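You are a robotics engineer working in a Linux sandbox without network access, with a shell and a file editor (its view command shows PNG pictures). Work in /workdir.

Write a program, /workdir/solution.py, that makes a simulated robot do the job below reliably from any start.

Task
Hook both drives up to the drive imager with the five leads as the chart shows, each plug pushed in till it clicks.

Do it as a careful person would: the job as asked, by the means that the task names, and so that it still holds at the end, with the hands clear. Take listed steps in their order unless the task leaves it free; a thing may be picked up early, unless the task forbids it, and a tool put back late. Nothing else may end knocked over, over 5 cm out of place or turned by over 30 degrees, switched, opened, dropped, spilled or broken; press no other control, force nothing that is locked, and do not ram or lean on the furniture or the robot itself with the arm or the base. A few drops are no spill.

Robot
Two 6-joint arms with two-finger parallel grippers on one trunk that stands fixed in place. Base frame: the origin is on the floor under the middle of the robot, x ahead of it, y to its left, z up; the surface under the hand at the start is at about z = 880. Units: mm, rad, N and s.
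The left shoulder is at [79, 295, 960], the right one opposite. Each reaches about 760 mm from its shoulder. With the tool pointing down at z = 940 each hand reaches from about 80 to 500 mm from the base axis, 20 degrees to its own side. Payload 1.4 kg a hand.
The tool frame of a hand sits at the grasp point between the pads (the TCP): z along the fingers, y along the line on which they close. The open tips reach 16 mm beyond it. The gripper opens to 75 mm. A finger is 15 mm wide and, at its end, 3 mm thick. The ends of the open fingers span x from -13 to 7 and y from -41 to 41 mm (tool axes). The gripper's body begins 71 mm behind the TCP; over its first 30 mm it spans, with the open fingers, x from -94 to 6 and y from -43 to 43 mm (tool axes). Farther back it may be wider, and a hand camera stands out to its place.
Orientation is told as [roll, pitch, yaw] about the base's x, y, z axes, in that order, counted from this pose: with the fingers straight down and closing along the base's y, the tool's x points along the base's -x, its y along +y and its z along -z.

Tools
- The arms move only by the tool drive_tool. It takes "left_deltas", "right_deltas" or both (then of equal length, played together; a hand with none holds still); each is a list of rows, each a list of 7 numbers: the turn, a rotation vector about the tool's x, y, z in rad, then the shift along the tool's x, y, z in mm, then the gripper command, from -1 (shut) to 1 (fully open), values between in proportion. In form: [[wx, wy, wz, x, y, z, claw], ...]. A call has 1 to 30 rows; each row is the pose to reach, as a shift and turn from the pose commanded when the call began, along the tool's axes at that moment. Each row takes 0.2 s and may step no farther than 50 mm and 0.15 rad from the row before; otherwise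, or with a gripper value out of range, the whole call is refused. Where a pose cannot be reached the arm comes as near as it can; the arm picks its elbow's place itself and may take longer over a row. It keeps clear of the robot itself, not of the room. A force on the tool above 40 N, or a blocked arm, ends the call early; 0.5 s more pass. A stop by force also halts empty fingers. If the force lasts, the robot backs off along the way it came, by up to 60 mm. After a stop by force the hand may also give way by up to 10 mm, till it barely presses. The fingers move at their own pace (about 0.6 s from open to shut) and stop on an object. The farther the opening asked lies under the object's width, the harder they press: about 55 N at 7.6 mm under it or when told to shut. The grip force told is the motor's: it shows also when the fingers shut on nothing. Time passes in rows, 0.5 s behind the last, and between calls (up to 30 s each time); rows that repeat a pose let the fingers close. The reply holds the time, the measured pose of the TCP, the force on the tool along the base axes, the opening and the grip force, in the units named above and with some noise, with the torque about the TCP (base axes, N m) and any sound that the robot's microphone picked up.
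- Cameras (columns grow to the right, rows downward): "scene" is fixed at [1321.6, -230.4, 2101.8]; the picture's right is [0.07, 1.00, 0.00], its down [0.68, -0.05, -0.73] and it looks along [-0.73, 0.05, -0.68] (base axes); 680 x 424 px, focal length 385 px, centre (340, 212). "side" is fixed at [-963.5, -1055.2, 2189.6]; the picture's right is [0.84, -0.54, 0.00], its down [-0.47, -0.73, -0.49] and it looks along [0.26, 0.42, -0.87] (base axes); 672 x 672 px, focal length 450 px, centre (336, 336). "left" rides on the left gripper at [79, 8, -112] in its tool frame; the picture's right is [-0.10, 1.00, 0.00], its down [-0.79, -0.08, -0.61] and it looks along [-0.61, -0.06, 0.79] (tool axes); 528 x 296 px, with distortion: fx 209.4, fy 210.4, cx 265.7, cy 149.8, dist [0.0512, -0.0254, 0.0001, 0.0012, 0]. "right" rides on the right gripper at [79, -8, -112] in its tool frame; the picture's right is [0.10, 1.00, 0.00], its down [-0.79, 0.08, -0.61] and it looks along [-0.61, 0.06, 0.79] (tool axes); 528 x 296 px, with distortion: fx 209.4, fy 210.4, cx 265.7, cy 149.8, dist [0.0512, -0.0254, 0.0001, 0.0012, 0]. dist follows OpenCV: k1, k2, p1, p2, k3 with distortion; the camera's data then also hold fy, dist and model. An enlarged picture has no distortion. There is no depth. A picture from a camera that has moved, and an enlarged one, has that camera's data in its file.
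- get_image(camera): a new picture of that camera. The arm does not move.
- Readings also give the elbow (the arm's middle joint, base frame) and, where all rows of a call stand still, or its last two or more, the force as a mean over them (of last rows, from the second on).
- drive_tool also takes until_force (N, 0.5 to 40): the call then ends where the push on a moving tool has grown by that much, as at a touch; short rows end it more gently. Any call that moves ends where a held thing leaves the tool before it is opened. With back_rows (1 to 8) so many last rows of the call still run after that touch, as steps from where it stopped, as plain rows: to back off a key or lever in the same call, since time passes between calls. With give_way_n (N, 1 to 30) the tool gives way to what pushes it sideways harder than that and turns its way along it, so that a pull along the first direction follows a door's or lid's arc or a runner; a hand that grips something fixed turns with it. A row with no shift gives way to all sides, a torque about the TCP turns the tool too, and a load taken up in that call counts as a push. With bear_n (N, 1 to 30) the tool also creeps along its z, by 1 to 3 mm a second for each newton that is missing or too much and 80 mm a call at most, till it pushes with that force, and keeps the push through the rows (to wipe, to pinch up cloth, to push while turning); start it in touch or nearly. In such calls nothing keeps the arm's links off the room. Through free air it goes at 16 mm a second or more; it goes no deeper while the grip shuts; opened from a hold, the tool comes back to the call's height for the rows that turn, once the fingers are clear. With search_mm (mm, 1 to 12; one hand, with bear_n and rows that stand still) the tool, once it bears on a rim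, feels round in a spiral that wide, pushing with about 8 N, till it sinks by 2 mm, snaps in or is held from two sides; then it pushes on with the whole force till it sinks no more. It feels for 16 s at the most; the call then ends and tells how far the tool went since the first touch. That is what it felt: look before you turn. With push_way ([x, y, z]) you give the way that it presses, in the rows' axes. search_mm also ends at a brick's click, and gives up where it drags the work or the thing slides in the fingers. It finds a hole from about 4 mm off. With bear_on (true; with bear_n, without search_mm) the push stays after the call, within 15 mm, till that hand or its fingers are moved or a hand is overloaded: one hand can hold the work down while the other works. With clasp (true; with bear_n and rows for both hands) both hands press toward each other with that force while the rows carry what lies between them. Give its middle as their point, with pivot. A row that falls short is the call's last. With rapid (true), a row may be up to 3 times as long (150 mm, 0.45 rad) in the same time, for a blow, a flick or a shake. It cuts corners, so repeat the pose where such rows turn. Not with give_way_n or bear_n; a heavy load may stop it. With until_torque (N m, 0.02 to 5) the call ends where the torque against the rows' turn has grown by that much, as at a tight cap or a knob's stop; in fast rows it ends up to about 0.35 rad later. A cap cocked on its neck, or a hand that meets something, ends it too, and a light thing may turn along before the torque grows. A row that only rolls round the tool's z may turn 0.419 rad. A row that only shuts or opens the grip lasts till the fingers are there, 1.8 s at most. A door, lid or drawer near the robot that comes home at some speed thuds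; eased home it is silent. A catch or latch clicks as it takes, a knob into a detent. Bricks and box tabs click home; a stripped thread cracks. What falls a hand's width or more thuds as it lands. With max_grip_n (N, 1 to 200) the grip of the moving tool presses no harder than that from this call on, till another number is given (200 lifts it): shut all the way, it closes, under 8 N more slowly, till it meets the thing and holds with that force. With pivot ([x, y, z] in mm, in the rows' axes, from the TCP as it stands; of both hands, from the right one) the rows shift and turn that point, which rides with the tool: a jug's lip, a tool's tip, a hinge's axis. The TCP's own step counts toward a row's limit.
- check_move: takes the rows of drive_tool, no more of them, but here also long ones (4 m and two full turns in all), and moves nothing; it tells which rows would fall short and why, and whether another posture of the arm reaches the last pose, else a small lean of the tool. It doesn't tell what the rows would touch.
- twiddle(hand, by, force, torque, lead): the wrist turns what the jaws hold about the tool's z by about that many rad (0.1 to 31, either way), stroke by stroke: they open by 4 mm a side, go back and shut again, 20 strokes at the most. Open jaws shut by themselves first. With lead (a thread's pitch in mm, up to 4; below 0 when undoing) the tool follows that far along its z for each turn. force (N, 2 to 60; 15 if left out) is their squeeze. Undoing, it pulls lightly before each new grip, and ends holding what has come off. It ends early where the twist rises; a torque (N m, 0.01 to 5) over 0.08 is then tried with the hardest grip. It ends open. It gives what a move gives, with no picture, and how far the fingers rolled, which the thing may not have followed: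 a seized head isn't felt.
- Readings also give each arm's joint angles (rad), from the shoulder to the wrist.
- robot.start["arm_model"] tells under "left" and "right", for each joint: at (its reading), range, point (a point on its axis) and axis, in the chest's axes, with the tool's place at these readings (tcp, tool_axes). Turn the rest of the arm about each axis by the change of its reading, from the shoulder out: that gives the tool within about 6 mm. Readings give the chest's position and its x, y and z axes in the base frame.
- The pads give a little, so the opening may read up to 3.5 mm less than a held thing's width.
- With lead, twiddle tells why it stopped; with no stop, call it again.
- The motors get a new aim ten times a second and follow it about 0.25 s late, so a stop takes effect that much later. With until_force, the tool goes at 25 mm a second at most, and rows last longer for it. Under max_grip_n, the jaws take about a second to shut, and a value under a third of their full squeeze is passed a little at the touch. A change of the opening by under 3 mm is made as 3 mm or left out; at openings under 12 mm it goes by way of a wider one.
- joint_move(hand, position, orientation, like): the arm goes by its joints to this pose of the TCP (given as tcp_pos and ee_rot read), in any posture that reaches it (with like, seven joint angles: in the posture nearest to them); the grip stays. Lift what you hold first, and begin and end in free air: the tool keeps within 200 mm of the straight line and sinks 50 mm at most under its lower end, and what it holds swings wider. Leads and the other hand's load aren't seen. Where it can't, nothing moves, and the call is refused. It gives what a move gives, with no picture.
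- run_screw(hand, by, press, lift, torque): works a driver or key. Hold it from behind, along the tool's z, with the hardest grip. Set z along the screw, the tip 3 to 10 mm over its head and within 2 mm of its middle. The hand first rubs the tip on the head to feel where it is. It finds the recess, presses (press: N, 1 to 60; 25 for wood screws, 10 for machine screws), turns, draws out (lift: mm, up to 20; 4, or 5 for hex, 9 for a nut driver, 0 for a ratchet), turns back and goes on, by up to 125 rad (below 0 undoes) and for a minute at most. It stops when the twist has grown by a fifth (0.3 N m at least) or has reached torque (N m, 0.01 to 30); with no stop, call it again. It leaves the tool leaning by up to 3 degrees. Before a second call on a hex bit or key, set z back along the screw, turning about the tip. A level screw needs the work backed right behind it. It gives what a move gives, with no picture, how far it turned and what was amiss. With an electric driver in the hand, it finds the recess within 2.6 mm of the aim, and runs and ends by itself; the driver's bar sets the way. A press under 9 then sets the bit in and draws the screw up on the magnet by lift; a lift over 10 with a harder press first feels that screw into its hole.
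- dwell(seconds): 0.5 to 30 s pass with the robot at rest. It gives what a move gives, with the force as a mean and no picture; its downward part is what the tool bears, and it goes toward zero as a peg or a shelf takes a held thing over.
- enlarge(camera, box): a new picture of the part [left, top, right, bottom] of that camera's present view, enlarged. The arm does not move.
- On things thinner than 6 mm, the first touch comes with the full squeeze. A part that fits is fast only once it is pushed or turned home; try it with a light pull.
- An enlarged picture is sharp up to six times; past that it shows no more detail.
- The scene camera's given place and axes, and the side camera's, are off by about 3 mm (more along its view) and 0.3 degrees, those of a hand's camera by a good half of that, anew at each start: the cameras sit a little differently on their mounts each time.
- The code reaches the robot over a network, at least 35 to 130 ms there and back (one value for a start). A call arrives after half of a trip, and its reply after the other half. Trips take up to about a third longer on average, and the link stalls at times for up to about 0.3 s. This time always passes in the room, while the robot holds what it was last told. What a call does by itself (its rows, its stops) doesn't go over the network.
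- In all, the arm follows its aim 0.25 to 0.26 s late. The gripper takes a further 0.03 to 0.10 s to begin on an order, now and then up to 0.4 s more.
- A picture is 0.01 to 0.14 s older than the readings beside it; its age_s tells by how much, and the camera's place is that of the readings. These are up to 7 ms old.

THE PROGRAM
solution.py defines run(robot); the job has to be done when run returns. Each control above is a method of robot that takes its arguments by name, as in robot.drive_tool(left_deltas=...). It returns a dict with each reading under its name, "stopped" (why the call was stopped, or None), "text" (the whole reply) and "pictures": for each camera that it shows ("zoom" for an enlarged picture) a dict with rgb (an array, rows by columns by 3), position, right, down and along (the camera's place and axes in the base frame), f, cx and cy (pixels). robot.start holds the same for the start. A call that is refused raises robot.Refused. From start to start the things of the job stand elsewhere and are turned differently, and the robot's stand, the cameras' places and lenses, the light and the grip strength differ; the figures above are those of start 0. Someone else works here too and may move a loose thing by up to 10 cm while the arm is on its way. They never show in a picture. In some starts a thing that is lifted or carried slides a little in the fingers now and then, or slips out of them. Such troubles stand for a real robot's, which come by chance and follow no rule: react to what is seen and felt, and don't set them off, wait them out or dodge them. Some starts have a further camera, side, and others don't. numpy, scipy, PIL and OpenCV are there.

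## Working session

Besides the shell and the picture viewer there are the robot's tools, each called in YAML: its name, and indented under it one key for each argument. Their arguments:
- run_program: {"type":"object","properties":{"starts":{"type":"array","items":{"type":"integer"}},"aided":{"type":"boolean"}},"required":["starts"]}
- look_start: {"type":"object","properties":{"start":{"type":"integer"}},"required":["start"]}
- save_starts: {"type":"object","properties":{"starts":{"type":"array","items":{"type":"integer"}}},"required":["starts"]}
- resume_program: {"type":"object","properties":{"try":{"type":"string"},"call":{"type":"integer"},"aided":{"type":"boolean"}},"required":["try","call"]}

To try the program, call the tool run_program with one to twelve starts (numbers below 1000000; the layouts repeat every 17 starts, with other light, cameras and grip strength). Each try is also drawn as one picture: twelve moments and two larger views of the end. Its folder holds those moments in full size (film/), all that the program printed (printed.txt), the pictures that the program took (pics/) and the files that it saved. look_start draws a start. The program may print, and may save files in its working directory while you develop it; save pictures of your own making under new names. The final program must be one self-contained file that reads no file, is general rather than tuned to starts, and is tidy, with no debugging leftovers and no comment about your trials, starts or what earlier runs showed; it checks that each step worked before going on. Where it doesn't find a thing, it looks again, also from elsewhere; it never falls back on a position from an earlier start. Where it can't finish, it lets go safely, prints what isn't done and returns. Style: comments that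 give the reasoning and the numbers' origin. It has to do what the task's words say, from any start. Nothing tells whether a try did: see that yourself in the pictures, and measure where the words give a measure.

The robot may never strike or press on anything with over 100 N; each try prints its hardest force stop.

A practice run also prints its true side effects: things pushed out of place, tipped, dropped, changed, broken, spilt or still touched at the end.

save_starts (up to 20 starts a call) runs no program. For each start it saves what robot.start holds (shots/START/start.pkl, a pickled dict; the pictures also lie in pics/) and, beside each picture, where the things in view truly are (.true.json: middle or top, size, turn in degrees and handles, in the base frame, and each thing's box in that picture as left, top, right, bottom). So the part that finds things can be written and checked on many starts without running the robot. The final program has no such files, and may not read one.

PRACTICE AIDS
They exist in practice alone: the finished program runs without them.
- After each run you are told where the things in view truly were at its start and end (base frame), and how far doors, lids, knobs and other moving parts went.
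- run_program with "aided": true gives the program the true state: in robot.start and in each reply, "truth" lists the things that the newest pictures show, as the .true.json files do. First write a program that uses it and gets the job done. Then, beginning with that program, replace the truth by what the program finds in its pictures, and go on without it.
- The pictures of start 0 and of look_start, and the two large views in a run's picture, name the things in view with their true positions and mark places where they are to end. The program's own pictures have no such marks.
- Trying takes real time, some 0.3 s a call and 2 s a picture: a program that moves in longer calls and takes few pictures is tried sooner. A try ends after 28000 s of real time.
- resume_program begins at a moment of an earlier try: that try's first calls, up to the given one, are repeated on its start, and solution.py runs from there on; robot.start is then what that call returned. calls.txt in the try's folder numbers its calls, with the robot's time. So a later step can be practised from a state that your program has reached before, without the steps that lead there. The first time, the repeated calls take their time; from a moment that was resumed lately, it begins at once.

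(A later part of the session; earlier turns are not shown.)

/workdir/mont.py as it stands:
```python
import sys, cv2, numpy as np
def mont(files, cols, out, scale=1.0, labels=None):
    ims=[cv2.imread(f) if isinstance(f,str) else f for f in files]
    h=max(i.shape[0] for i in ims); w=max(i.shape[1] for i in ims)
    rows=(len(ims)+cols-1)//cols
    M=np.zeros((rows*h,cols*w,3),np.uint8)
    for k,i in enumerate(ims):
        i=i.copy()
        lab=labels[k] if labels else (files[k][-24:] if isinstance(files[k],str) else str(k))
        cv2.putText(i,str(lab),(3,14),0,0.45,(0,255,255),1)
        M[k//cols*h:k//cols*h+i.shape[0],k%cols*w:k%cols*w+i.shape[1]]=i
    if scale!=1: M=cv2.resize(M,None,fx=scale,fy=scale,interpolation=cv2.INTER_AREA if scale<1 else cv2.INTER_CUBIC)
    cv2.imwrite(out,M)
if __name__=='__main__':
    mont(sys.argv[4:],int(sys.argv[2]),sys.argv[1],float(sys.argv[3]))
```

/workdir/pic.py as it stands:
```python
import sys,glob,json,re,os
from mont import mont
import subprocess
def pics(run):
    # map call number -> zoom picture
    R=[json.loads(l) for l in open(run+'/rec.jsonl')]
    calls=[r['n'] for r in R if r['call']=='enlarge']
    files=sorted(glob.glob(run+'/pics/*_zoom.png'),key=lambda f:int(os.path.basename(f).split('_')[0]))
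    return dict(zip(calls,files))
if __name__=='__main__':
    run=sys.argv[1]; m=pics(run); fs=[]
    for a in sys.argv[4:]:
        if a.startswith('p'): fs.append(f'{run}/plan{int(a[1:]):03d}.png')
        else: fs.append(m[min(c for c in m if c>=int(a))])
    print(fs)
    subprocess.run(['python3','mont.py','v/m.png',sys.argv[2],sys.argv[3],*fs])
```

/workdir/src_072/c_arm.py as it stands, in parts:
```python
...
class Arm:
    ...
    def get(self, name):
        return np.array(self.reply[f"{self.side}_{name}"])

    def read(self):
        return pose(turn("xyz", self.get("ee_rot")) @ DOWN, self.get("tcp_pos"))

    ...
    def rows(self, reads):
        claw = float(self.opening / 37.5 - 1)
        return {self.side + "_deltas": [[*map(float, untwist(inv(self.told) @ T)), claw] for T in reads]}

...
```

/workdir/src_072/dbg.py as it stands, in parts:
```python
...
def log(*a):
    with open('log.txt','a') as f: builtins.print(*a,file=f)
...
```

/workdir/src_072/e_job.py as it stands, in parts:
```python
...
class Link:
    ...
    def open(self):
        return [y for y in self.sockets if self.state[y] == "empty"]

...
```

View /workdir/v/m.png

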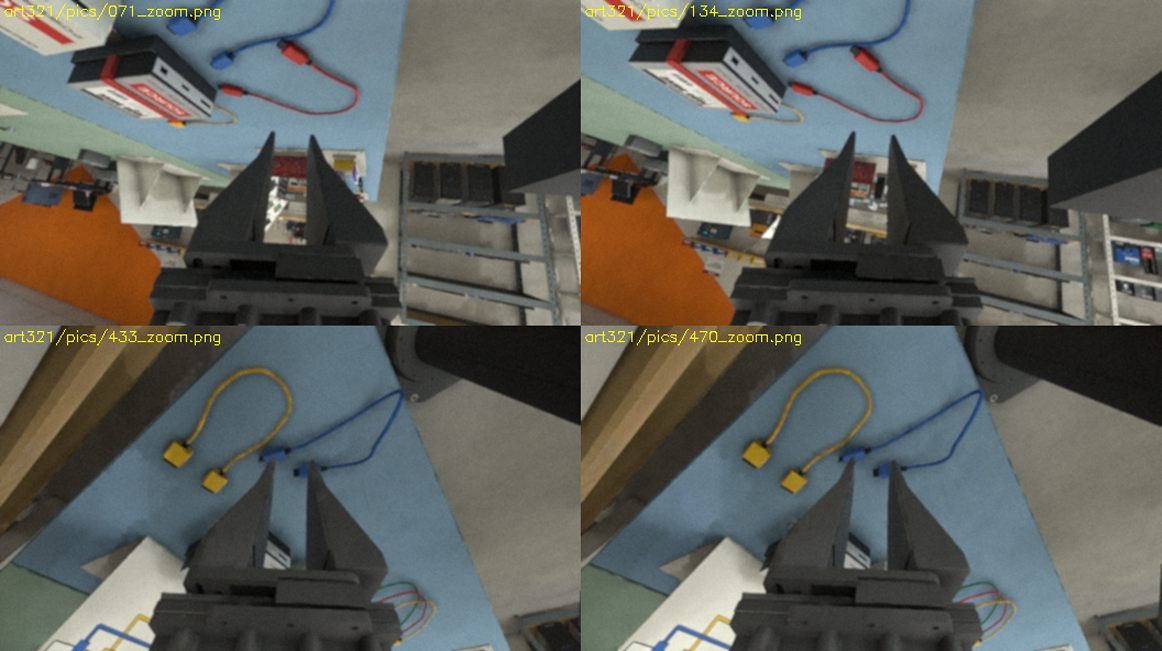

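```bash
cd /workdir; for s in 396 345; do echo "=== $s"; f=runs/072_start$s/log.txt; m=$(grep -n "PUSH OK" $f | head -1 | cut -d: -f1); head -$m $f | grep -A5 -E "^(PLUG|CARRY) green" | grep -v -e "cal fit" -e RESYNC -e "in hand" -e "^--" -e seen -e laid| tr -s ' ' | cut -c1-120; done
```

```text
=== 396
PLUG green [-86. 52.8 5.4] ypr [10.9 -0.1 -2.4] to 177.0 left tilt 0.5
 hover [-86.1 53.1 6.4] ypr [10.9 0. 88.8] 0.845360824742268
PLUG green [-85.9 53.6 5.3] ypr [10.4 -0.1 -1.8] to 177.0 left tilt 0.5
 hover [-86.5 53.1 7.1] ypr [10.9 0.1 89.2] 0.9072164948453608
CARRY green [-80.14 29.6 ] by left at [-207.88 25.22] longer 186.0 lean 0.0 to 90.0 cost 104 108
 cord offset [ 1. -3. 8.] slope -1 0.91
 CARRY FAILED
PLUG green [-86.1 53.5 5.4] ypr [10.5 -0.6 -2.2] to 177.0 left tilt 0.5
 hover [-87.2 53.2 7.5] ypr [10.9 0.1 89.7] 0.9072164948453608
PLUG green [-86. 52.3 5.3] ypr [10.7 0.2 -2.1] to 177.0 left tilt 0.5
 hover [-87.8 53.1 7.8] ypr [10.9 0.3 90. ] 0.8969072164948454
CARRY green [-79.97 28.55] by left at [-216.17 23.83] longer 150.0 lean 0.0 to 90.0 cost 120 120
 cord offset [ 0. 8. 16.] slope -1.6 0.86
 CARRY FAILED
PLUG green [-86. 52.5 5.4] ypr [10.7 0.2 -1.5] to 177.0 left tilt 0.5
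 hover [-87.1 53.3 7.2] ypr [10.8 0. 89.4] 0.8865979381443299
PLUG green [-85.8 53.5 5.4] ypr [10.2 -0.3 -2.7] to 177.0 left tilt 0.5
 hover [-87.3 53.2 7.6] ypr [10.9 0.2 90.2] 0.8979591836734694
CARRY green [-79.76 29.58] by left at [-202.78 -6.69] longer 150.0 lean 0.0 to 90.0 cost 120 120
 cord offset [-10. 32. 56.] slope 0.5 0.74
 cord offset [-12. 32. 56.] slope 0.5 0.77
 short 3.1 [-1.09 -0.8 ] F [ 1.3 -0.1 0.5]
 short 0.7 [-0.39 -1.09] F [ 0. -0.2 0.1]
PLUG green [-108.8 30.2 5.7] ypr [-6.7 -0.3 2.1] to 3 left tilt 0.5
 hover [-110. 30.5 7.2] ypr [-6.7 0.2 0.3] 0.8979591836734694
 short 3.7 [-0.08 -1.85] F [0.4 0.4 0. ]
 short 0.1 [ 0.3 -1.06] F [0.7 0.8 0.7]
=== 345
CARRY green [-79.84 29.09] by left at [-218.48 15.59] longer 150.0 lean 0.0 to 90.0 cost 0 0
 cord offset [-5. 12. 24.] slope -1 0.87
 CARRY FAILED
CARRY green [-80.05 28.74] by left at [-216.96 17.6 ] longer 150.0 lean 0.0 to 90.0 cost 120 120
 cord offset [-4. 12. 24.] slope -1.6 0.86
 CARRY FAILED
PLUG green [-86.5 52.6 5.4] ypr [10.3 1. -0.9] to 177.0 left tilt 0.5
 hover [-86.2 53.3 6.9] ypr [11. 1. 89.9] 0.7628865979381443
PLUG green [-85.9 52.4 5.4] ypr [10.6 0.8 -0.8] to 177.0 left tilt 0.5
 hover [-87.9 53.1 8.2] ypr [10.9 0.9 89.8] 0.8210526315789474
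CARRY green [-79.69 28.89] by left at [-180.55 33.12] longer 198.0 lean 0.0 to 90.0 cost 184 188
calibrate failed
 cord offset [ 1. -2. 0.] slope 0 0.86
 cord offset [-1. -2. 0.] slope 0 0.84
PLUG green [-51.5 6.3 5.7] ypr [-10.1 0.3 1.6] to 3 left tilt 0.5
 hover [-52.8 6.3 6.9] ypr [-9.3 -0.3 89.3] 0.8556701030927835
PLUG green [-51.3 6.4 5.5] ypr [-9.8 0.5 0.8] to 3 left tilt 0.5
 hover [-53.1 6.5 6.9] ypr [-9.4 -0.2 89.3] 0.865979381443299
CARRY green [-69.09 28.4 ] by left at [-196.73 -6.89] longer 174.0 lean 0.0 to 90.0 cost 46 48
 cord offset [-6. 26. 40.] slope 0 0.73
 cord offset [-8. 26. 40.] slope 0 0.68
 short 3.9 [ 1.72 -2.16] F [ 0.3 -0.1 1.2]
 short 0.1 [ 2.06 -1.54] F [-1.5 0.1 2. ]
PLUG green [-93.8 5. 5.6] ypr [-32.8 -0.1 0.1] to 3 left tilt 0.5
 hover [-94.6 3.9 6.7] ypr [-32.5 0.1 0.5] 0.8367346938775511
 short 2.1 [0.34 0.75] F [-1.1 0.6 2.6]
 short 1.7 [0.14 0.65] F [-1.7 1.4 4.4]
 short 1.5 [0.91 1.25] F [-2. 1.9 7.1]
```

```bash
cd /workdir; sed -n 1,103p src/d_skill.py
```

```text
# ---------------------------------------------------------------- carrying a lead by its cord

PLUG_LENGTH = BOOT_LENGTH + 2 * HALF_BODY + TIP_LENGTH
FINGER_TIP = 16.0          # how far the fingers reach beyond the TCP
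LANDING_X = -38.0          # where the hanging plugs touch down, clear of the devices' fronts
LAID_HALF = 39.0           # and how far to each side of the lead's middle
BOOT_X = -2 * HALF_BODY - BOOT_LENGTH       # where the cord leaves a plug that is home
# N. The full squeeze, which a plug needs, would kink a cord and press it out of the fingers' tips.
CORD_SQUEEZE, FULL_SQUEEZE = 12, 200


def lean_of(tool):
    return np.arccos(np.clip(-tool[2, 2], -1, 1))


def hanging_height(length):
    """The tool's height when a plug on this much cord just touches the bench; the bend takes up 12 mm."""
    return FINGER_TIP + length + PLUG_LENGTH - 12


class CordGrip:
    """A way to pinch a cord that runs this way at a point, this far along it from a plug."""

    def __init__(self, arm, point, way, yaw, along):
        self.arm, self.point, self.way, self.along = arm, point, way, along
        self.longer = max(along, CORD_LENGTH - along)
        self.tool = tool_pose((*point, FINGER_TIP), yaw, 0)
        for _ in range(2):      # a leaning finger touches with its rear corner
            rot = arm.eased(pose(turn("z", yaw) @ DOWN, self.tool[:3, 3]))[:3, :3]
            self.tool = pose(rot, (*point, 0) - rot @ (1 + 6 * np.clip(-5 * rot[2, 0], -1, 1), 0, FINGER_TIP))
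        self.cost = None

    def lay_path(self, y):
        """Over the site, down till the plugs touch, then back and down as fast as cord is paid out."""
        hanging = hanging_height(self.longer)
        end = -222 + 0.6 * max(0, self.longer - 180)      # a short end sticks out and lands beside the hand
        spots = [(LANDING_X, hanging + 65), (LANDING_X, hanging), (LANDING_X - 22, hanging - 12),
                 (LANDING_X - 65, hanging - 47), (end + 38, 70), (end, 21)]
        y += 8 * self.arm.sign                            # it hangs that far toward the fingers' front
        return [self.arm.eased(tool_pose((x, y, z), -self.arm.sign * np.pi / 2, 0)) for x, z in spots]

    def draw_path(self):
        """Along the cord and toward the bench's front edge, 10 mm above the mat. The stiff cord tries
        to straighten, and would spring a plug that got near that edge over it."""
        way = np.array([np.cos(self.way) - 1.1, np.sin(self.way)])
        end = np.maximum(self.point + 45 * way / np.linalg.norm(way), (min(-215, self.point[0]), UPSTAND_Y + 90))
        return [self.arm.eased(shift(*(end - self.point), 10) @ self.tool)]

    def swing_path(self, home, bend):
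        """For a lead that is in the socket at home: up till its loose plug hangs, round till the cord
        has bent that far from straight out (rad, to the left), then down and back as cord is paid
        out. Places are in lengths of the cord between socket and hand, which is never drawn taut."""
        length, hanging = CORD_LENGTH - self.along, hanging_height(self.along)
        turned, side = -bend - self.way, np.sign(bend)
        x, y = (self.point - (BOOT_X, home)) / length * (1, side)
        path = []
        for x, y, z, share in ((x, y, 50, 0), (x, y, hanging + 25, 0), (-0.6, 0.2, hanging + 25, 0.5),
                               (-0.44, 0.54, hanging + 25, 1), (-0.44, 0.54, hanging, 1),
                               (-0.51, 0.45, hanging - 12, 1), (-0.62, 0.3, hanging / 2 + 15, 1), (-0.73, 0.15, 21, 1)):
            most = np.sqrt(max(0.87**2 - ((z - SOCKET_Z) / length) ** 2, 0.1))
            x, y = length * min(1, most / np.hypot(x, y)) * np.array([x, y * side])
            yaw = heading(self.tool) + np.pi + share * turned
            path.append(self.arm.eased(tool_pose((BOOT_X + x, home + y, z), yaw, 0)))
        return path


def cord_grips(arm, lead, plan, avoid, along=CORD_LENGTH / 2):
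    """The ways in which this arm can take a lead about this far along its cord, the best first."""
    heights, clearance, inland = plan.heights(), plan.clearance(lead), distance_to(~plan.mat)
    looming = cv2.dilate(heights, disc(8))      # seen from near, the cord may lie that far from the plan's
    grips = []
    for cord in lead.cords:
        ways = ways_along(cord)
        for k in range(3 if lead.unseen > 20 else 7, min(len(cord) - 2, 27), 2):
            point, way = cord[k], ways[k - 1:k + 1].mean()
            room = read_plan(clearance, [point])[0]
            if (room < 9 or read_plan(inland, [point])[0] < 3 or lead.hangs and point[0] < FRONT_X + 10
                    or any(np.linalg.norm(point - plug[:2, 3]) < 35 for plug in lead.plugs)):
                continue
            for reverse, skew in itertools.product((0, np.pi), (0, 0.4, -0.4)):
                grip = CordGrip(arm, point, way, way + reverse + skew, lead.unseen + k * STRIDE)
                lean, uneven = lean_of(grip.tool), abs(grip.tool[2, 1])
                if (arm.slack(grip.tool) < -0.02 or lean > 0.7 or uneven > 0.22
                        or not keeps_clear(heights, grip.tool, 22)):
                    continue
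                # Laid with the same turn of its U, the lead keeps the same side up.
                same_side = wrap(-np.sign(ways[-1] - ways[0] + 1e-9) * np.pi / 2 + reverse)
                # Fingers that lean or stand uneven get only a shallow hold on a cord.
                grip.cost = (0.08 * (grip.along - along) ** 2 + 40 * lean + 500 * max(0, lean - 0.3) + 300 * uneven
                             + 25 * abs(skew) + 6 * max(0, 16 - room) + 60 * (abs(same_side + arm.sign * np.pi / 2) > 1)
                             + 100 * (not keeps_clear(looming, grip.tool, 22))
                             + 120 * sum(np.linalg.norm(point - spot) < 30 for spot in avoid))
                grips.append(grip)
    # Grips at much the same place and turn stand or fall together, so one of each will do.
    distinct = {}
    for grip in sorted(grips, key=lambda grip: grip.cost):
        distinct.setdefault((*np.round(grip.point / 30), np.round(heading(grip.tool) / 1.2)), grip)
    return list(distinct.values())[:10]


def cord_offset(views, lead, point, plan):
```

```bash
cd /workdir; cat src/b3_plan.py
```

```text
# ---------------------------------------------------------------- what lies on the bench

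CELL = 1.5                               # the plan's cell: a cord is almost three of them wide
GRID = np.dstack(np.meshgrid(np.arange(-310, 290, CELL), np.arange(-520, 560, CELL), indexing="ij"))
COARSEST = 3.0                           # mm a pixel at which a cord can still be seen
CORD_LENGTH, STRIDE = 300.0, 6.0         # from boot to boot, and the step in which it is traced
FRONT_X = -245.0                         # the bench's front edge lies 5 to 30 mm beyond this
UPSTAND_Y = -470.0                       # the board that stands 40 mm beyond the mat's right edge


def cells_in(x, y):
    """A mask of the plan's cells within these two ranges."""
    return (GRID[..., 0] > x[0]) & (GRID[..., 0] < x[1]) & (GRID[..., 1] > y[0]) & (GRID[..., 1] < y[1])


def read_plan(plan, points):
    cells = (np.asarray(points)[..., :2] - GRID[0, 0]) / CELL
    return ndimage.map_coordinates(plan, np.moveaxis(cells, -1, 0), order=1, mode="nearest")


def disc(radius):
    return cv2.getStructuringElement(cv2.MORPH_ELLIPSE, (2 * round(radius / CELL) + 1,) * 2)


def distance_to(mask):
    return ndimage.distance_transform_edt(~mask) * CELL if mask.any() else np.full(mask.shape, 999.0)


def sure_part(cord, other):
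    """A trace that gets to its lead's other boot 45 mm too soon has cut across a loop. It isn't known
    where, so a point can only be counted from the nearer plug, and each trace keeps its own half."""
    gaps = np.linalg.norm(cord - other[0], axis=1)
    end = gaps.argmin()
    return cord[:end // 2 + 2] if gaps[end] < 15 and end * STRIDE < CORD_LENGTH - 45 else cord


def ways_along(cord):
    """The directions of a trace's strides, counted on beyond a half turn from its far end back. On a lead
    that is in a socket at that end, they tell how far the cord has bent from straight out."""
    return np.unwrap(np.arctan2(*np.diff(cord, axis=0).T[::-1])[::-1])[::-1]


class Loose:
    """A lead that isn't in at both ends: the plugs that are seen on the bench, and its cord as traced
    from each. Where no plug is seen, this much cord is unseen before the trace begins."""

    def __init__(self, colour, plugs, cords, unseen=0.0):
        self.colour, self.plugs, self.unseen = colour, plugs, unseen
        self.cords = list(map(sure_part, cords, cords[::-1])) if len(cords) == 2 else cords
        bodies = [apply(plug, [(x, y * WIDTH[KIND[colour]] / 2, 0) for x in (-14, 0, 18) for y in (-1, 0, 1)])
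                  for plug in plugs]
        self.points = np.vstack([*cords, *(body[:, :2] for body in bodies)])
        self.middle = np.mean([plug[:2, 3] for plug in plugs] or [cords[0][0]], axis=0)
        self.hangs = len(plugs) < 2 and cords[0][:, 0].min() < FRONT_X      # over the front edge, perhaps
        self.crossed = np.triu(np.linalg.norm(cords[0][:, None] - cords[0], axis=2) < STRIDE, 10).any()

    def gap_to(self, points):
        return np.linalg.norm(np.asarray(points)[..., None, :2] - self.points, axis=-1).min(-1)

    def lies_in(self, x, y):
        return np.any(np.all((self.points > (x[0], y[0])) & (self.points < (x[1], y[1])), axis=1))


class Plan:
    """The bench from above, put together from the sharpest pictures of each place."""

    def __init__(self, seated):
        self.seated = seated             # the corners of the plugs that are in their sockets
        self.views, self.source = [], np.zeros(GRID.shape[:2], int)
        self.grain = np.full(GRID.shape[:2], COARSEST, np.float32)
        self.maps = {name: np.zeros_like(self.grain) for name in (*HUE, "mat")}

    def add(self, view, hidden):
        """Take over from this picture the cells that it shows more sharply than those before it."""
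        hidden = cv2.dilate(np.maximum(hidden, view.covered_by(DEVICES + self.seated)), np.ones((5, 5)))
        for name in self.maps:
            view.maps[name] *= 1 - hidden
        points = apply(inv(view.camera), np.insert(GRID, 2, CORD_RADIUS, axis=2))
        uv = view.pixels(points)
        seen = view.inside(uv) & (points[..., 2] > 20) & (sample(hidden, uv) < 0.5)
        grain = np.sqrt(np.maximum(points[..., 2], 0) ** 3 / view.camera[2, 3]) / view.f
        # A plug is cut off at a picture's border, so another picture is preferred there.
        grain = np.minimum(grain + 1.0 * (distance_to(~seen) < 25), np.maximum(grain, COARSEST - 0.1))
        better = seen & (grain < self.grain)
        self.grain[better], self.source[better] = grain[better], len(self.views)
        for name, plan in self.maps.items():
            plan[better] = sample(view.maps[name], uv)[better]
        self.views.append(view)
        self.seen = self.grain < COARSEST
        # The mat with the leads on it: 25 mm fill even two plugs side by side; its rim is left out.
        bare = np.uint8((self.maps["mat"] > 0.5) | ~self.seen)
        self.mat = self.seen & (cv2.erode(cv2.dilate(bare, disc(25)), disc(29)) > 0)

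    def eye(self, point):
        """Where the camera was from whose picture the plan has this point."""
        return self.views[self.source[tuple(np.int32((point - GRID[0, 0]) / CELL))]].camera[:3, 3]

    def heights(self):
        """How high what stands on each cell reaches, with some millimetres to spare all round."""
        tall = self.seen & ~self.mat & cells_in((-200, 999), (UPSTAND_Y + 50, 999))
        heights = np.where(tall | (GRID[..., 1] < UPSTAND_Y), 340.0, 0.0).astype(np.float32)
        for corners in DEVICES + self.seated:
            x, y, z = np.sort(corners, axis=0)[[0, -1]].T
            heights = np.maximum(heights, np.float32(z[1] + 9) * cells_in(x, y))
        return cv2.dilate(heights, disc(4))

    def plugs(self, colour):
        """The plugs of this colour that lie on the mat, the best seen first."""
        # Only a plug's body holds a disc of 4.2 mm radius: the cords are 4 mm thick.
        room = distance_to(self.maps[colour] * self.mat < 0.5)
        found = []
        for _ in range(8):
            cell = np.unravel_index(room.argmax(), room.shape)
            if room[cell] < 4.2:
                break
            near, view = np.linalg.norm(GRID - GRID[cell], axis=2) < 14, self.views[self.source[cell]]
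            middle = view.project(np.append(GRID[near & (room > 0.8 * room[cell])].mean(0), CORD_RADIUS))
            plug, share = plug_at(view, colour, view.on_level(middle, THICKNESS / 2))
            room[near] = 0
            if share > 0.55 and all(np.linalg.norm((plug - other)[:3, 3]) > 8 for _, other in found):
                found.append((share, plug))
                room[np.linalg.norm(GRID - plug[:2, 3], axis=2) < 16] = 0
        return [plug for _, plug in sorted(found, key=lambda pair: -pair[0])]

    def follow(self, colour, plug):
        """The cord from this plug's boot on, as far as it can be seen: the best of many paths
        that grow by a stride at a time, keep to its colour and bend little."""
        ridge = np.where(self.mat, np.minimum(cv2.GaussianBlur(self.maps[colour], (0, 0), 0.8), 0.8) - 0.15, -0.03)
        paths = apply(plug, [[(-HALF_BODY - BOOT_LENGTH, 0, 0)]])[..., :2]
        ways, scores, bends = np.array([heading(plug) + np.pi]), np.zeros(1), np.linspace(-0.4, 0.4, 9)
        best = 0.0, paths[0]
        for _ in range(int(CORD_LENGTH / STRIDE)):
            ways = (ways[:, None] + bends).ravel()
            parent = np.repeat(np.arange(len(paths)), len(bends))
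            step = STRIDE * np.c_[np.cos(ways), np.sin(ways)]
            ends = paths[parent, -1] + step
            scores = ((scores[:, None] - 1.5 * bends**2).ravel()
                      + (read_plan(ridge, ends) + read_plan(ridge, ends - step / 2)) / 2)
            order = np.argsort(-scores)
            _, first = np.unique(np.round(np.c_[ends / 2, ways / 0.15])[order], axis=0, return_index=True)
            keep = order[np.sort(first)[:300]]
            paths = np.append(paths[parent[keep]], ends[keep, None], axis=1)
            ways, scores = ways[keep], scores[keep]
            if scores[0] > best[0]:
                best = scores[0], paths[0]
        return best[1]

    def loose(self, colour):
        """The leads of this colour that have a plug on the mat."""
        traced = [(plug, self.follow(colour, plug)) for plug in self.plugs(colour)]
        for k, (plug, cord) in enumerate(traced):
            if len(cord) < 4:        # a boot and a tip look alike where something hides the cord
                plug = plug @ pose(turn("y" if abs(plug[2, 1]) > 0.7 else "z", np.pi))
                traced[k] = max(traced[k], (plug, self.follow(colour, plug)), key=lambda t: len(t[1]))
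        traced.sort(key=lambda t: -len(t[1]))
        # Two plugs are of one lead if the cords traced from them meet, the more so at their boots.
        pairs = []
        for i, k in itertools.combinations(range(len(traced)), 2):
            gaps = np.linalg.norm(traced[i][1][:, None] - traced[k][1], axis=2)
            if gaps.min() < 60:
                pairs.append((gaps.min() + 0.2 * (gaps[0].min() + gaps[:, 0].min()), (i, k)))
        leads, free = [], set(range(len(traced)))
        for group in [pair for _, pair in sorted(pairs)] + [(k,) for k in sorted(free)]:
            if free.issuperset(group):
                free.difference_update(group)
                leads.append(Loose(colour, *zip(*(traced[k] for k in group))))
        return leads

    def trailing(self, colour, plug):
        """The lead that has this plug in a socket, from its cord alone; None if too little of it shows.
        It stands above the bench, so the plan has it displaced and enlarged."""
        view = self.views[0]
        cord = self.follow(colour, pose(plug[:3, :3], view.on_level(view.project(plug[:3, 3]), CORD_RADIUS)))
        seen = STRIDE * (len(cord) - 1) * (1 - SOCKET_Z / view.camera[2, 3])
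        return Loose(colour, [], [cord[::-1]], max(0, CORD_LENGTH - seen)) if seen > CORD_LENGTH / 2 else None

    def clearance(self, but=None):
        """Each cell's distance to the nearest lead, loose or plugged in, but for one."""
        taken = np.zeros(GRID.shape[:2], bool)
        for colour in HUE:
            cells = (self.maps[colour] > 0.3) & self.mat
            if but and colour == but.colour:
                cells[cells] = but.gap_to(GRID[cells]) > 16
            taken |= cells
        for corners in self.seated:
            taken |= cells_in(*np.sort(corners, axis=0)[[0, -1]].T[:2])
        return distance_to(taken)

    def lies_on(self, upper, lower):
        """Whether one lead hides more of another, along that one's middle line, than the other way round."""
        def hides(a, b):
            line = np.vstack([cord[:-1] + np.diff(cord, axis=0) * t for cord in b.cords for t in np.arange(4) / 4])
            line = line[a.gap_to(line) < 8]
            return np.clip(read_plan(self.maps[a.colour] - self.maps[b.colour], line) - 0.2, 0, 1).sum()
        return hides(upper, lower) > 0.3 + hides(lower, upper)
```

```bash
cd /workdir; python3 pic.py runs/072_start321 2 1.0 528 p528 507 p540
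```

```text
['runs/072_start321/pics/575_zoom.png', 'runs/072_start321/plan528.png', 'runs/072_start321/pics/553_zoom.png', 'runs/072_start321/plan540.png']
```

View /workdir/v/m.png

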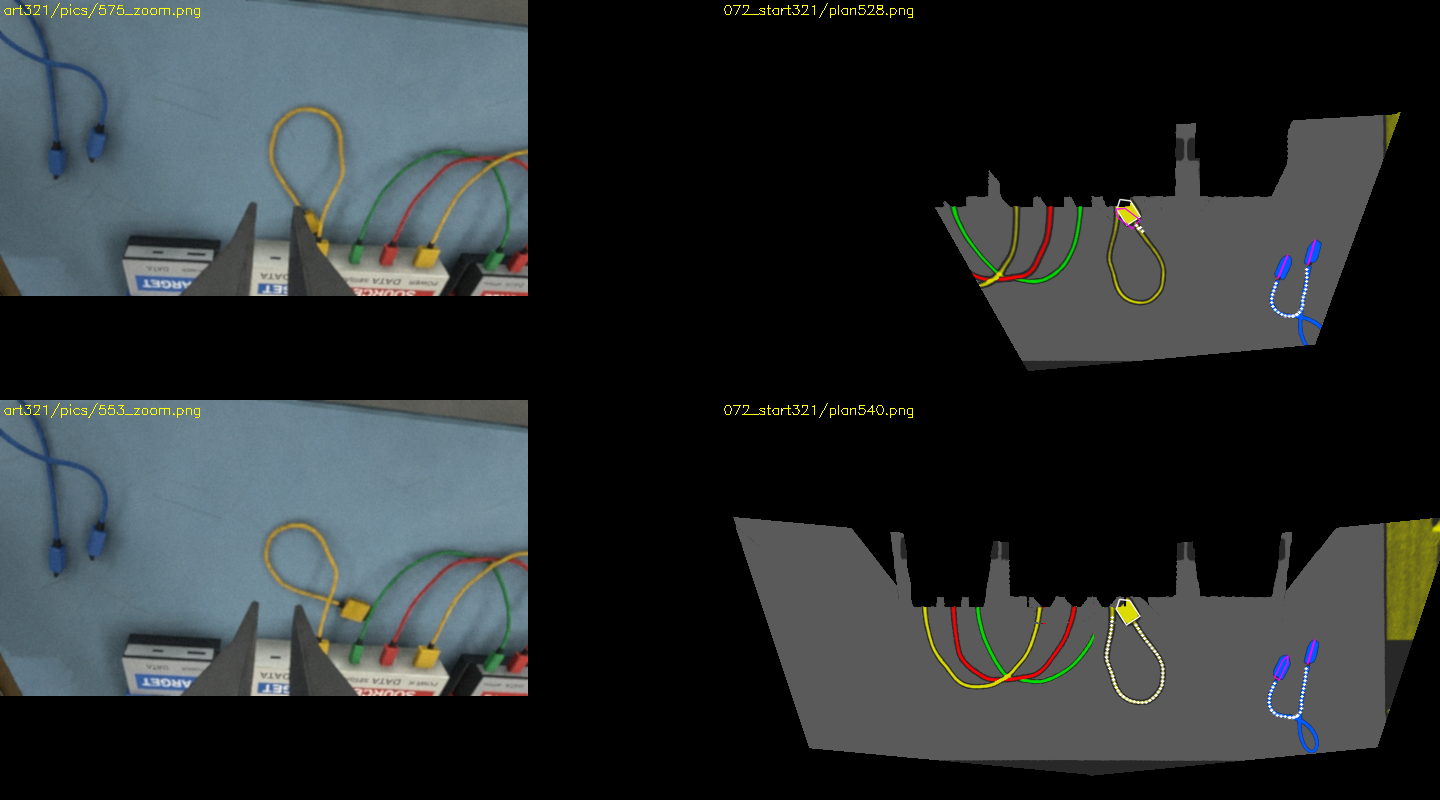

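```bash
cd /workdir; f=runs/072_start315/log.txt; n=$(grep -n "PLUG yellow.* to 249" $f | head -1 | cut -d: -f1); m=$(grep -n "PLUG yellow.* to 249" $f | tail -1 | cut -d: -f1); sed -n "$((n-1)),${m}p" $f | grep -v -e "cal fit" -e RESYNC -e "in hand" -e " short" -e " down " | tr -s ' ' | sed -E 's/cmd-read.* w /w /; s/blue[^|]*\|//' | cut -c1-150
```

```text
285 seen yellow (-76,282,59) [300]
PLUG yellow [-76.6 282.5 4.9] ypr [59.8 -0.6 2.6] to 249.0 left tilt 0.5
 hover [-77.2 282.2 6.9] ypr [59.6 -0. -0. ] 0.9461538461538461
291 shut left [-83.2 277.9 17.8] [ 59.4 -28.9 0.3] w 23.1 59.3 
 tip [-13.6 0.3 2.3] ypr [ 1.7 -0.9 0.5] miss [-0.41 -4.37] aim [ 0.18 -0.16] tcp [439.7 261.9 796.5]
 tip [ 0.6 -0.9 -0.2] ypr [-0.4 0.6 -0.4] miss [-0.9 -0.26] aim [ 0.18 -0.16] tcp [454.8 262.3 795.7]
 push 18 None 2.3 [-0.8 -0.2 -2.2]
STOP stopped in row 6 (left hand): the arm was blocked; the commanded pose is now the measured one
 push 26 None -12.1 [-1.6 -0.1 0.1]
 tip [-2.4 0.8 -0.9] ypr [-0.3 1.1 0. ] miss [ 0.57 -2.45] aim [ 0.18 -0.16] tcp [442.8 264.5 792. ]
 stuck -2.5978445082538713
 PUSH FAILED True
 in socket yellow 249.0 [-6.7 -0.1 -0. ] ypr [0. 0.4 0. ] 0.17
 in socket yellow 249.0 [ 1.8 -0.1 0. ] ypr [-0.1 -0.2 0.2] 0.15
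318 seen 
330 seen  yellow (23,-329,6) (23,-383,3) [126, 6]
335 seen 
SWING yellow left [-133.68 179.43] 108.21069094986854 [-176. 118.8 21. ] ypr [ 76.9 0. 180. ]
 cord offset [0. 0. 0.] slope 0 0.5
 cord offset [0. 0. 0.] slope 0 0.66
343 shut left [-128.5 175.1 19.9] [-132.3 0.3 1.7] w 5.7 11.3 
351 seen 
363 seen  yellow (23,-328,6) (23,-383,3) [126, 0]
368 seen 
SWING yellow left [-141.4 172.39] 120.26690002463664 [-167.2 117. 21. ] ypr [ 76.9 0. 180. ]
 cord offset [-3. 0. 0.] slope 0 0.58
 cord offset [-3. 0. 0.] slope 0 0.69
376 shut left [-137.1 168.4 20.6] [-123.3 0.5 2. ] w 0.0 33.0 
 in slit 0.0
385 seen yellow (-19,238,34) [300]
DRAW yellow left [-136.46 171.56] 114.0 [-180.1 157.3 26. ] ypr [ 37.2 0. 180. ]
 cord offset [-2. 1. 0.] slope 0 0.57
 cord offset [-2. 0. 8.] slope 0 0.71
392 shut left [-134.5 167.5 20.3] [-143.1 0.5 1.4] w 4.2 14.6 
401 seen yellow (-24,236,30) [300]
DRAW yellow left [-141.08 168.5 ] 114.0 [-184.5 153.5 26. ] ypr [ 39.3 0. 180. ]
 cord offset [-3. -1. 0.] slope 0 0.63
 cord offset [-2. -1. 8.] slope 0 0.74
409 shut left [-138.1 163.1 19.7] [-140.9 0.5 1.6] w 3.0 14.6 
418 seen yellow (-59,216,33) [300]
DRAW yellow left [-170.97 142.09] 114.0 [-212.7 123. 26. ] ypr [ 50.5 0. 180. ]
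 cord offset [-2. -1. 0.] slope 0 0.61
 cord offset [-1. -0. 8.] slope 0 0.73
426 shut left [-172.8 140.7 17.4] [-129.2 0.1 0.1] w 3.3 13.4 
435 seen yellow (-96,195,51) [300]
DRAW yellow left [-158.19 134.61] 66.0 [-201.5 119.3 26. ] ypr [ 39.9 0. 180. ]
 cord offset [-1. 0. 0.] slope 0 0.55
 cord offset [-1. 1. 0.] slope 0 0.69
444 shut left [-158.1 133.4 17.5] [-139.8 0.3 0.5] w 3.3 8.8 
453 seen yellow (-127,178,57) [300]
DRAW yellow left [-181.3 110.13] 66.0 [-215.6 89.6 26. ] ypr [ 54.8 0. 180. ]
 cord offset [-1. 0. 0.] slope 0 0.57
 cord offset [-1. 1. 0.] slope 0 0.72
462 shut left [-183.4 110.8 16.8] [-125.1 0.4 0.1] w 3.0 21.1 
471 seen yellow (-149,172,71) [300]
PLUG yellow [-149.5 172.1 6. ] ypr [71.1 -1.2 1.2] to 249.0 left tilt 0.5
```

```bash
cd /workdir; f=runs/072_start314/log.txt; n=$(grep -n "^PLACE" $f | head -1 | cut -d: -f1); m=$(grep -n "PLUG yellow.* to -185" $f | tail -1 | cut -d: -f1); sed -n "$((n-1)),${m}p" $f | grep -v -e "cal fit" -e RESYNC -e "in hand" -e " short" -e " down " | tr -s ' ' | sed -E 's/cmd-read.* w /w /; s/blue[^|]*\|//' | cut -c1-150
```

```text
390 seen  yellow (-34,-98,-17 ROLL-88) [120]
PLACE yellow [-34.6 -98. 12.2] ypr [-17.6 -2.2 91. ] to [-110. -195. 5.5] ypr [-51.6 0. 0. ] left [0.55, False] 1
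 hover [-35. -97.9 13.4] ypr [-18.6 -0.6 90. ] 0.8583333333333333
400 shut left [-40.5 -97.9 22.1] [-18.3 -32.6 -0.1] w 10.0 58.9 
411 seen  yellow (-94,-189,-73 ROLL-88) [270]
PLACE yellow [ -94.4 -189.1 11.8] ypr [-73.9 0.2 91. ] to [-130. -177. 5.5] ypr [-51.6 0. 0. ] left [0.55, False] -1
 hover [ -94.7 -189.7 13.2] ypr [-74.3 -0.6 90.2] 0.975
429 shut left [ -94.8 -181.3 21.6] [-74.5 -32.4 0.2] w 10.0 59.3 
441 seen  yellow (-138,-177,-83 ROLL-88) [294]
SWING yellow left [-146.47 -103.04] 54.0 [-215.6 -81.9 21. ] ypr [126.1 0. 180. ]
 cord offset [-3. 4. 0.] slope 0 0.65
 cord offset [-3. 4. 0.] slope 0 0.76
453 shut left [-148.7 -99.8 15.3] [-72.4 -0.6 -0.1] w 3.1 12.8 
464 seen blue (-77,-246,-4) (-69,-301,0) [300, 300]
476 seen blue (-77,-246,-4) (-69,-301,0) [300, 300]
482 seen blue (-69,-301,0) (-77,-246,-3) [300, 150]
SWING yellow right [-225.29 -66.86] 103.47677190779251 [-179.5 -74.5 21. ] ypr [-53.9 0. 180. ]
 cord offset [-3. 1. 24.] slope 0.5 0.53
 cord offset [-2. 2. 24.] slope 0.5 0.71
490 shut right [-226.6 -65.4 27.4] [25.6 -0.2 0. ] w 3.1 13.2 
501 seen  yellow (-121,-166,-77) [300]
PLUG yellow [-121.5 -166.6 5. ] ypr [-77.7 -1.8 -4.8] to -185.0 right tilt 0.38
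```

```bash
cd /workdir; python3 - <<'E'
import json
R=[json.loads(l) for l in open('runs/072_start315/rec.jsonl')]
for r in R:
    if 297<=r['n']<=307:
        print({k:(str(v)[:150]) for k,v in r.items() if k in('n','call','stopped','heard','left_tcp_pos','left_width','left_wrist_force','clock')} if r['call']!='enlarge' else r['n'])
print(R[300].keys())
E
grep -n -A22 "def drive" src/c_arm.py; grep -n -A28 "def move" src/c_arm.py
```

```text
297
298
{'n': '299', 'call': 'drive_tool'}
{'n': '300', 'call': 'drive_tool'}
301
302
{'n': '303', 'call': 'drive_tool'}
{'n': '304', 'call': 'drive_tool'}
{'n': '305', 'call': 'drive_tool'}
{'n': '306', 'call': 'drive_tool'}
{'n': '307', 'call': 'joint_move'}
dict_keys(['n', 'call', 'kw', 'r', 'text'])
121:    def drive(self, reads, **options):
122-        """Send a row for each of these readings. False if the robot stopped or refused."""
123-        for first in range(0, len(reads), 30):
124-            part = reads[first:first + 30]
125-            try:
126-                self.reply = self.robot.drive_tool(**self.rows(part), **options)
127-            except self.robot.Refused:
128-                log("REFUSED", sys.exc_info()[1])  #dbg
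129-                return False
130-            self.told = part[-1]
131-            if self.reply["stopped"]:
132-                log("STOP", self.reply["stopped"])  #dbg
133-                self.told, self.in_step = self.read(), False
134-                return False
135-        return True
136-
137-    def rows(self, reads):
138-        claw = float(self.opening / 37.5 - 1)
139-        return {self.side + "_deltas": [[*map(float, untwist(inv(self.told) @ T)), claw] for T in reads]}
140-
141-    def free_of_itself(self, *tools):
142-        """Whether the robot's own body lets the hand pass through these poses."""
143-        try:
108:    def move(self, *goals, opening=None, hold=1, speed=1.0, smooth=False, **options):
109-        """Pass through these poses and hold the last for some rows. False if the arm didn't get there."""
110-        goals = [self.true_from(self.told), *map(self.eased, goals)]
111-        if any(self.slack(goal) < -0.08 for goal in goals[1:]):
112-            log("OUT OF REACH", [round(self.slack(goal), 2) for goal in goals], pstr(goals[-1]))  #dbg
113-            return False
114-        path = [row for start, goal in zip(goals, goals[1:]) for row in self.rows_between(start, goal, speed)]
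115-        if smooth:    # a mean over 4 rows, one swing of a hanging lead, doesn't set it swinging
116-            joints = np.array([inverse(self.sign, T)[0] for T in [self.told] * 3 + path + path[-1:] * 3])
117-            path = [forward(self.sign, joints[k:k + 4].mean(0)) for k in range(len(joints) - 3)]
118-        self.opening = self.opening if opening is None else opening
119-        return self.drive(path + [self.read_for(goals[-1])] * hold, **options)
120-
121-    def drive(self, reads, **options):
122-        """Send a row for each of these readings. False if the robot stopped or refused."""
123-        for first in range(0, len(reads), 30):
124-            part = reads[first:first + 30]
125-            try:
126-                self.reply = self.robot.drive_tool(**self.rows(part), **options)
127-            except self.robot.Refused:
128-                log("REFUSED", sys.exc_info()[1])  #dbg
129-                return False
130-            self.told = part[-1]
131-            if self.reply["stopped"]:
132-                log("STOP", self.reply["stopped"])  #dbg
133-                self.told, self.in_step = self.read(), False
134-                return False
135-        return True
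136-
```

```bash
cd /workdir; python3 - <<'E'
import json
R=[json.loads(l) for l in open('runs/072_start315/rec.jsonl')]
for r in R:
    if 296<=r['n']<=306 and r['call']=='drive_tool':
        d=r['r']; rows=r['kw'].get('left_deltas')
        print(r['n'],len(rows),[round(x,1) for x in rows[-1][3:]],d['clock'],d['left_tcp_pos'],d['left_ee_rot'],d['left_width'],d['left_wrist_force'],d.get('stopped'),d.get('heard'))
E
sed -n 40,107p src/c_arm.py; python3 pic.py runs/072_start315 3 0.8 297 301 312
```

```text
296 10 [-50.0, -0.4, 8.4, -1.0] 457.9 [454.8, 262.3, 795.7] [0.016, -0.548, -0.042] 23.1 [-5.2, -0.2, -1.3] None None
299 5 [-1.3, 0.4, -0.7, -1.0] 459.7 [456.2, 263.3, 796.2] [0.023, -0.553, -0.042] 23.1 [-0.8, -0.2, -2.2] None None
300 7 [0.0, 0.0, 0.0, -1.0] 461.4 [442.8, 264.5, 792.0] [0.032, -0.496, -0.051] 23.1 [-1.6, -0.1, 0.1] stopped in row 6 (left hand): the arm was blocked; the commanded pose is now the measured one None
303 2 [7.3, -1.1, -8.0, -1.0] 462.6 [450.8, 263.6, 801.3] [0.032, -0.628, -0.044] 23.1 [1.1, -1.0, -0.8] None None
304 1 [-18.5, 0.6, 4.8, -1.0] 463.4 [452.2, 265.2, 801.0] [0.034, -0.639, -0.04] 23.1 [-2.3, 0.4, 2.7] None None
305 3 [-0.0, 0.0, -0.0, -0.1] 464.8 [463.0, 263.8, 806.6] [0.028, -0.69, -0.039] 33.9 [-0.7, -0.1, -0.4] None None
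306 5 [-25.1, 1.5, -72.5, -0.1] 466.4 [439.6, 265.1, 879.4] [0.032, -0.71, -0.042] 33.9 [-0.7, 1.0, -0.9] None None
        # Errors of the six joint readings (rad), the bench origin in the base frame and the
        # camera's error on its mount (mm), with their covariance.
        self.errors = np.zeros(12)
        self.spread = np.diag(FIRST_SPREAD**2)
        self.play = np.eye(4)            # what these left unexplained at the last look (tool frame)
        self.mat, self.oriented = None, False   # the mat's hue in its camera, and whether it has found the devices
        self.aim = np.array([0.0, 0.7])  # how far beside a socket to aim: the joints' friction lands a plug low

    def get(self, name):
        return np.array(self.reply[f"{self.side}_{name}"])

    def read(self):
        return pose(turn("xyz", self.get("ee_rot")) @ DOWN, self.get("tcp_pos"))

    def true_from(self, read):
        return shift(*-self.errors[6:9]) @ forward(self.sign, inverse(self.sign, read)[0] + self.errors[:6]) @ self.play

    def joints_for(self, tool):
        q, stretch = inverse(self.sign, shift(*self.errors[6:9]) @ tool @ inv(self.play))
        return q - self.errors[:6], stretch

    def read_for(self, tool):
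        return forward(self.sign, self.joints_for(tool)[0])

    def tool(self):
        return self.true_from(self.read())

    def camera_on_tool(self):
        return shift(*self.errors[9:]) @ self.mount

    def slack(self, tool):
        """How far inside the arm's reach a pose lies (rad; 250 mm of stretch count as one)."""
        q, stretch = self.joints_for(tool)
        return min((q - JOINT_LOW).min(), (JOINT_HIGH - q).min(), (MOST_STRETCH - stretch) / 250)

    def turn_between(self, start, goal):
        """About how far the hand turns round the vertical from one pose to another. The wrist can't go
        all the way round, so that may be the longer way."""
        change = self.joints_for(goal)[0] - self.joints_for(start)[0]
        return self.sign * (change[5] - change[0])

    def eased(self, tool):
        """The pose with its fingers leant outward as far as the wrist's range and the reach ask."""
        x, y, _ = tool[:3, 3] + self.errors[6:9] - arm_root(self.sign)
        axis = np.array([y, -x, 0]) / np.hypot(x, y)
        for _ in range(12):
            q, stretch = self.joints_for(tool)
            excess = max((q[3] - JOINT_HIGH[3]) / 2, (stretch - MOST_STRETCH) / 300)
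            if excess <= 0:
                break
            tool = pose(Rotation.from_rotvec(axis * min(excess + 0.002, 0.1)).as_matrix() @ tool[:3, :3], tool[:3, 3])
        return tool

    def rows_between(self, start, goal, speed):
        """Readings along a straight line, the wrist's joints turning evenly, within a row's limits."""
        q0, q1 = self.joints_for(start)[0], self.joints_for(goal)[0]
        count = 1
        while True:
            rows = [self.read_for(self.eased(pose(self.true_from(forward(self.sign, q0 + (q1 - q0) * share))[:3, :3],
                                                  (start + (goal - start) * share)[:3, 3])))
                    for share in np.linspace(0, 1, count + 1)[1:-1]] + [self.read_for(goal)]
            steps = np.array([untwist(inv(a) @ b) for a, b in zip([self.read_for(start)] + rows, rows)])
            # A row may go 0.15 rad and 50 mm; a seventh of that is kept to spare.
            pace = (np.linalg.norm(steps.reshape(-1, 2, 3), axis=2) / (0.13, 42)).max()
            if pace <= speed or count > 200:
                return rows
            count = int(np.ceil(count * pace / speed))

['runs/072_start315/pics/334_zoom.png', 'runs/072_start315/pics/339_zoom.png', 'runs/072_start315/pics/350_zoom.png']
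```

View /workdir/v/m.png

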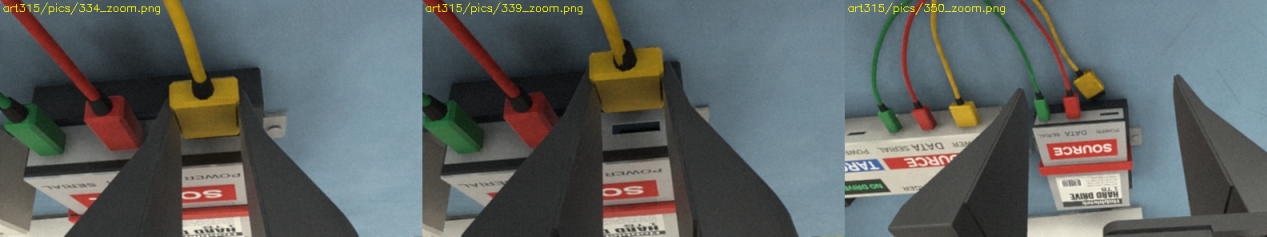

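```bash
cd /workdir; python3 - <<'E'
import glob,re
n=0;tot=0
for run in sorted(glob.glob('runs/0*')):
    if int(run[5:8])<39: continue
    try: L=[l for l in open(run+'/log.txt').read().split('\n') if not re.search('cal fit|RESYNC|in hand',l)]
    except: continue
    for i,l in enumerate(L):
        if l.startswith('   push'):
            tot+=1
            if L[i-1].startswith('STOP'):
                n+=1; w=l.split()
                if float(w[3])<1.2 or w[2]=='None' and False:
                    print(run[5:],L[i-1][16:58],'|',' '.join(w[:4]),'|',' / '.join(' '.join(x.split()[:4]) for x in L[i+1:i+5]))
print(n,tot)
E
sed -n 141,215p src/c_arm.py
```

```text
042_start66 row 5 (right hand): the force on the tool  | push 32 None -6.5 | tip [ 0.8 -10.2 / PUSH FAILED False / FELL SHORT [-17.68 -9.19 / 420 seen blue (-43,-300,159)
062_start264 row 6 (left hand): the arm was blocked; th | push 26 None 0.4 | tip [0.8 0.2 0.1] / tip [-4.6 2.2 6.7] / tip [-0.1 2.9 1.6] / tip [-3.5 4.3 6.8]
065_start277 row 6 (left hand): the force on the tool p | push 38 None -1.0 | tip [ 7. 10.4 / stuck 1.5869801300203896 / PUSH FAILED True / in socket green 3
071_start311 row 5 (left hand): the force on the tool p | push 38 None -3.6 | tip [2.4 7. 6. / stuck -5.10943291388638 / PUSH FAILED True / in socket green 3
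072_start315 row 6 (left hand): the arm was blocked; th | push 26 None -12.1 | tip [-2.4 0.8 -0.9] / stuck -2.5978445082538713 / PUSH FAILED True / in socket yellow 249.0
280 3514
    def free_of_itself(self, *tools):
        """Whether the robot's own body lets the hand pass through these poses."""
        try:
            reply = self.robot.check_move(**self.rows([self.read_for(self.eased(T)) for T in tools]))
        except self.robot.Refused:
            return False
        if "would fall short" in reply["text"]: log("   check:", reply["text"][:150])  #dbg
        return "would fall short" not in reply["text"]

    def lag(self):
        return np.linalg.norm((self.told - self.read())[:3, 3])

    def catch_up(self):
        """Rows count from the last command. That isn't known after a stop, nor after a row that fell
        short, of which only a lag beyond the 6 mm that friction leaves in free air tells. A move by
        the joints to where the hand is makes it known again."""
        if self.lag() > 6 or not self.in_step:
            log("RESYNC", (self.told - self.read())[:3, 3], self.in_step)  #dbg
            self.told = self.read()
            try:
                self.reply = self.robot.joint_move(hand=self.side, position=self.get("tcp_pos").tolist(),
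                                                   orientation=self.get("ee_rot").tolist(),
                                                   like=self.get("joint angles").tolist())
                self.in_step = not self.reply["stopped"]
                if self.lag() > 2 or not self.in_step: log("RESYNC MOVED", self.lag(), self.reply["stopped"])  #dbg
            except self.robot.Refused:
                log("RESYNC REFUSED", sys.exc_info()[1])  #dbg
                self.in_step = False

    def travel(self, *goals, **options):
        """Move into free air. False if the hand was stopped or ends far from its goal."""
        arrived = self.move(*goals, **options) and self.lag() < 16
        if self.lag() >= 16: log("FELL SHORT", (self.told - self.read())[:3, 3])  #dbg
        self.catch_up()
        return arrived

    def touch_down(self, tool, beyond=0.0):
        """Go down to a pose, or this far beyond it, unless the fingers touch before: in free air the
        force reads under 4 N, seldom 5. Friction leaves the hand up to 10 mm behind its command, the
        more the farther out it is. Tells how far above the pose it ends."""
        lag = (self.true_from(self.told) - self.tool())[:3, 3]
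        aim = shift(*lag[:2], np.clip(lag[2], -3, 0) + 1) @ tool
        step = np.linalg.norm((self.told[:3, 3] - arm_root(self.sign))[:2]) / 120
        moving = self.move(*(shift(z=z) @ aim for z in (16, 11, 8, 6, 4, 2, 0)), speed=0.3)
        for _ in range(5):
            short = self.tool()[2, 3] - tool[2, 3]
            log("    short", round(short, 1), (self.tool() - tool)[:2, 3], "F", self.get("wrist_force"))  #dbg
            if not moving or short < 1 - beyond or self.get("wrist_force")[2] > (6.5 if short > 2 else 4.5):
                break
            aim = shift(z=-step) @ aim
            moving = self.move(aim, speed=0.05)
        return self.tool()[2, 3] - tool[2, 3]

    def folded(self, outward, reach=190, height=180):
        """Drawn in and raised: the whole hand is then more than 370 mm above the bench."""
        bearing = self.sign * outward
        place = arm_root(self.sign) + [reach * np.cos(bearing), reach * np.sin(bearing), height]
        return self.true_from(tool_pose(place, bearing, 0.6))

    def park(self):
        """Fold the arm first and only then swing it, so that it passes over what stands by. From close
        by the trunk, which bars that way, it first has to reach out."""
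        if np.linalg.norm((self.true_from(self.told) - self.folded(0.4))[:3, 3]) > 20:
            x, y, _ = self.told[:3, 3] - arm_root(self.sign)
            outward = max(0.0, self.sign * np.arctan2(y, x))
            if not self.travel(self.folded(outward), self.folded(0.4), opening=75, hold=0):
                self.travel(self.folded(0, 360, 40), self.folded(0), self.folded(0.4), hold=0)

    def hidden_by_hand(self, view):
        """A mask of what the fingers and the gripper's body cover in this hand's picture."""
        inner = self.get("width") / 2 - 1.5
        fingers = [[(x + dx, side * y, z + 2) for x, z in PAD for dx in (2, -2)
                    for y in (inner, inner + 6.5 + 0.36 * (15 - z))] for side in (1, -1)]
        tool = view.camera @ inv(self.camera_on_tool())
        return view.covered_by(apply(tool, solid) for solid in fingers + [block((-96, 8), (-60, 60), (-75, -62))])
```

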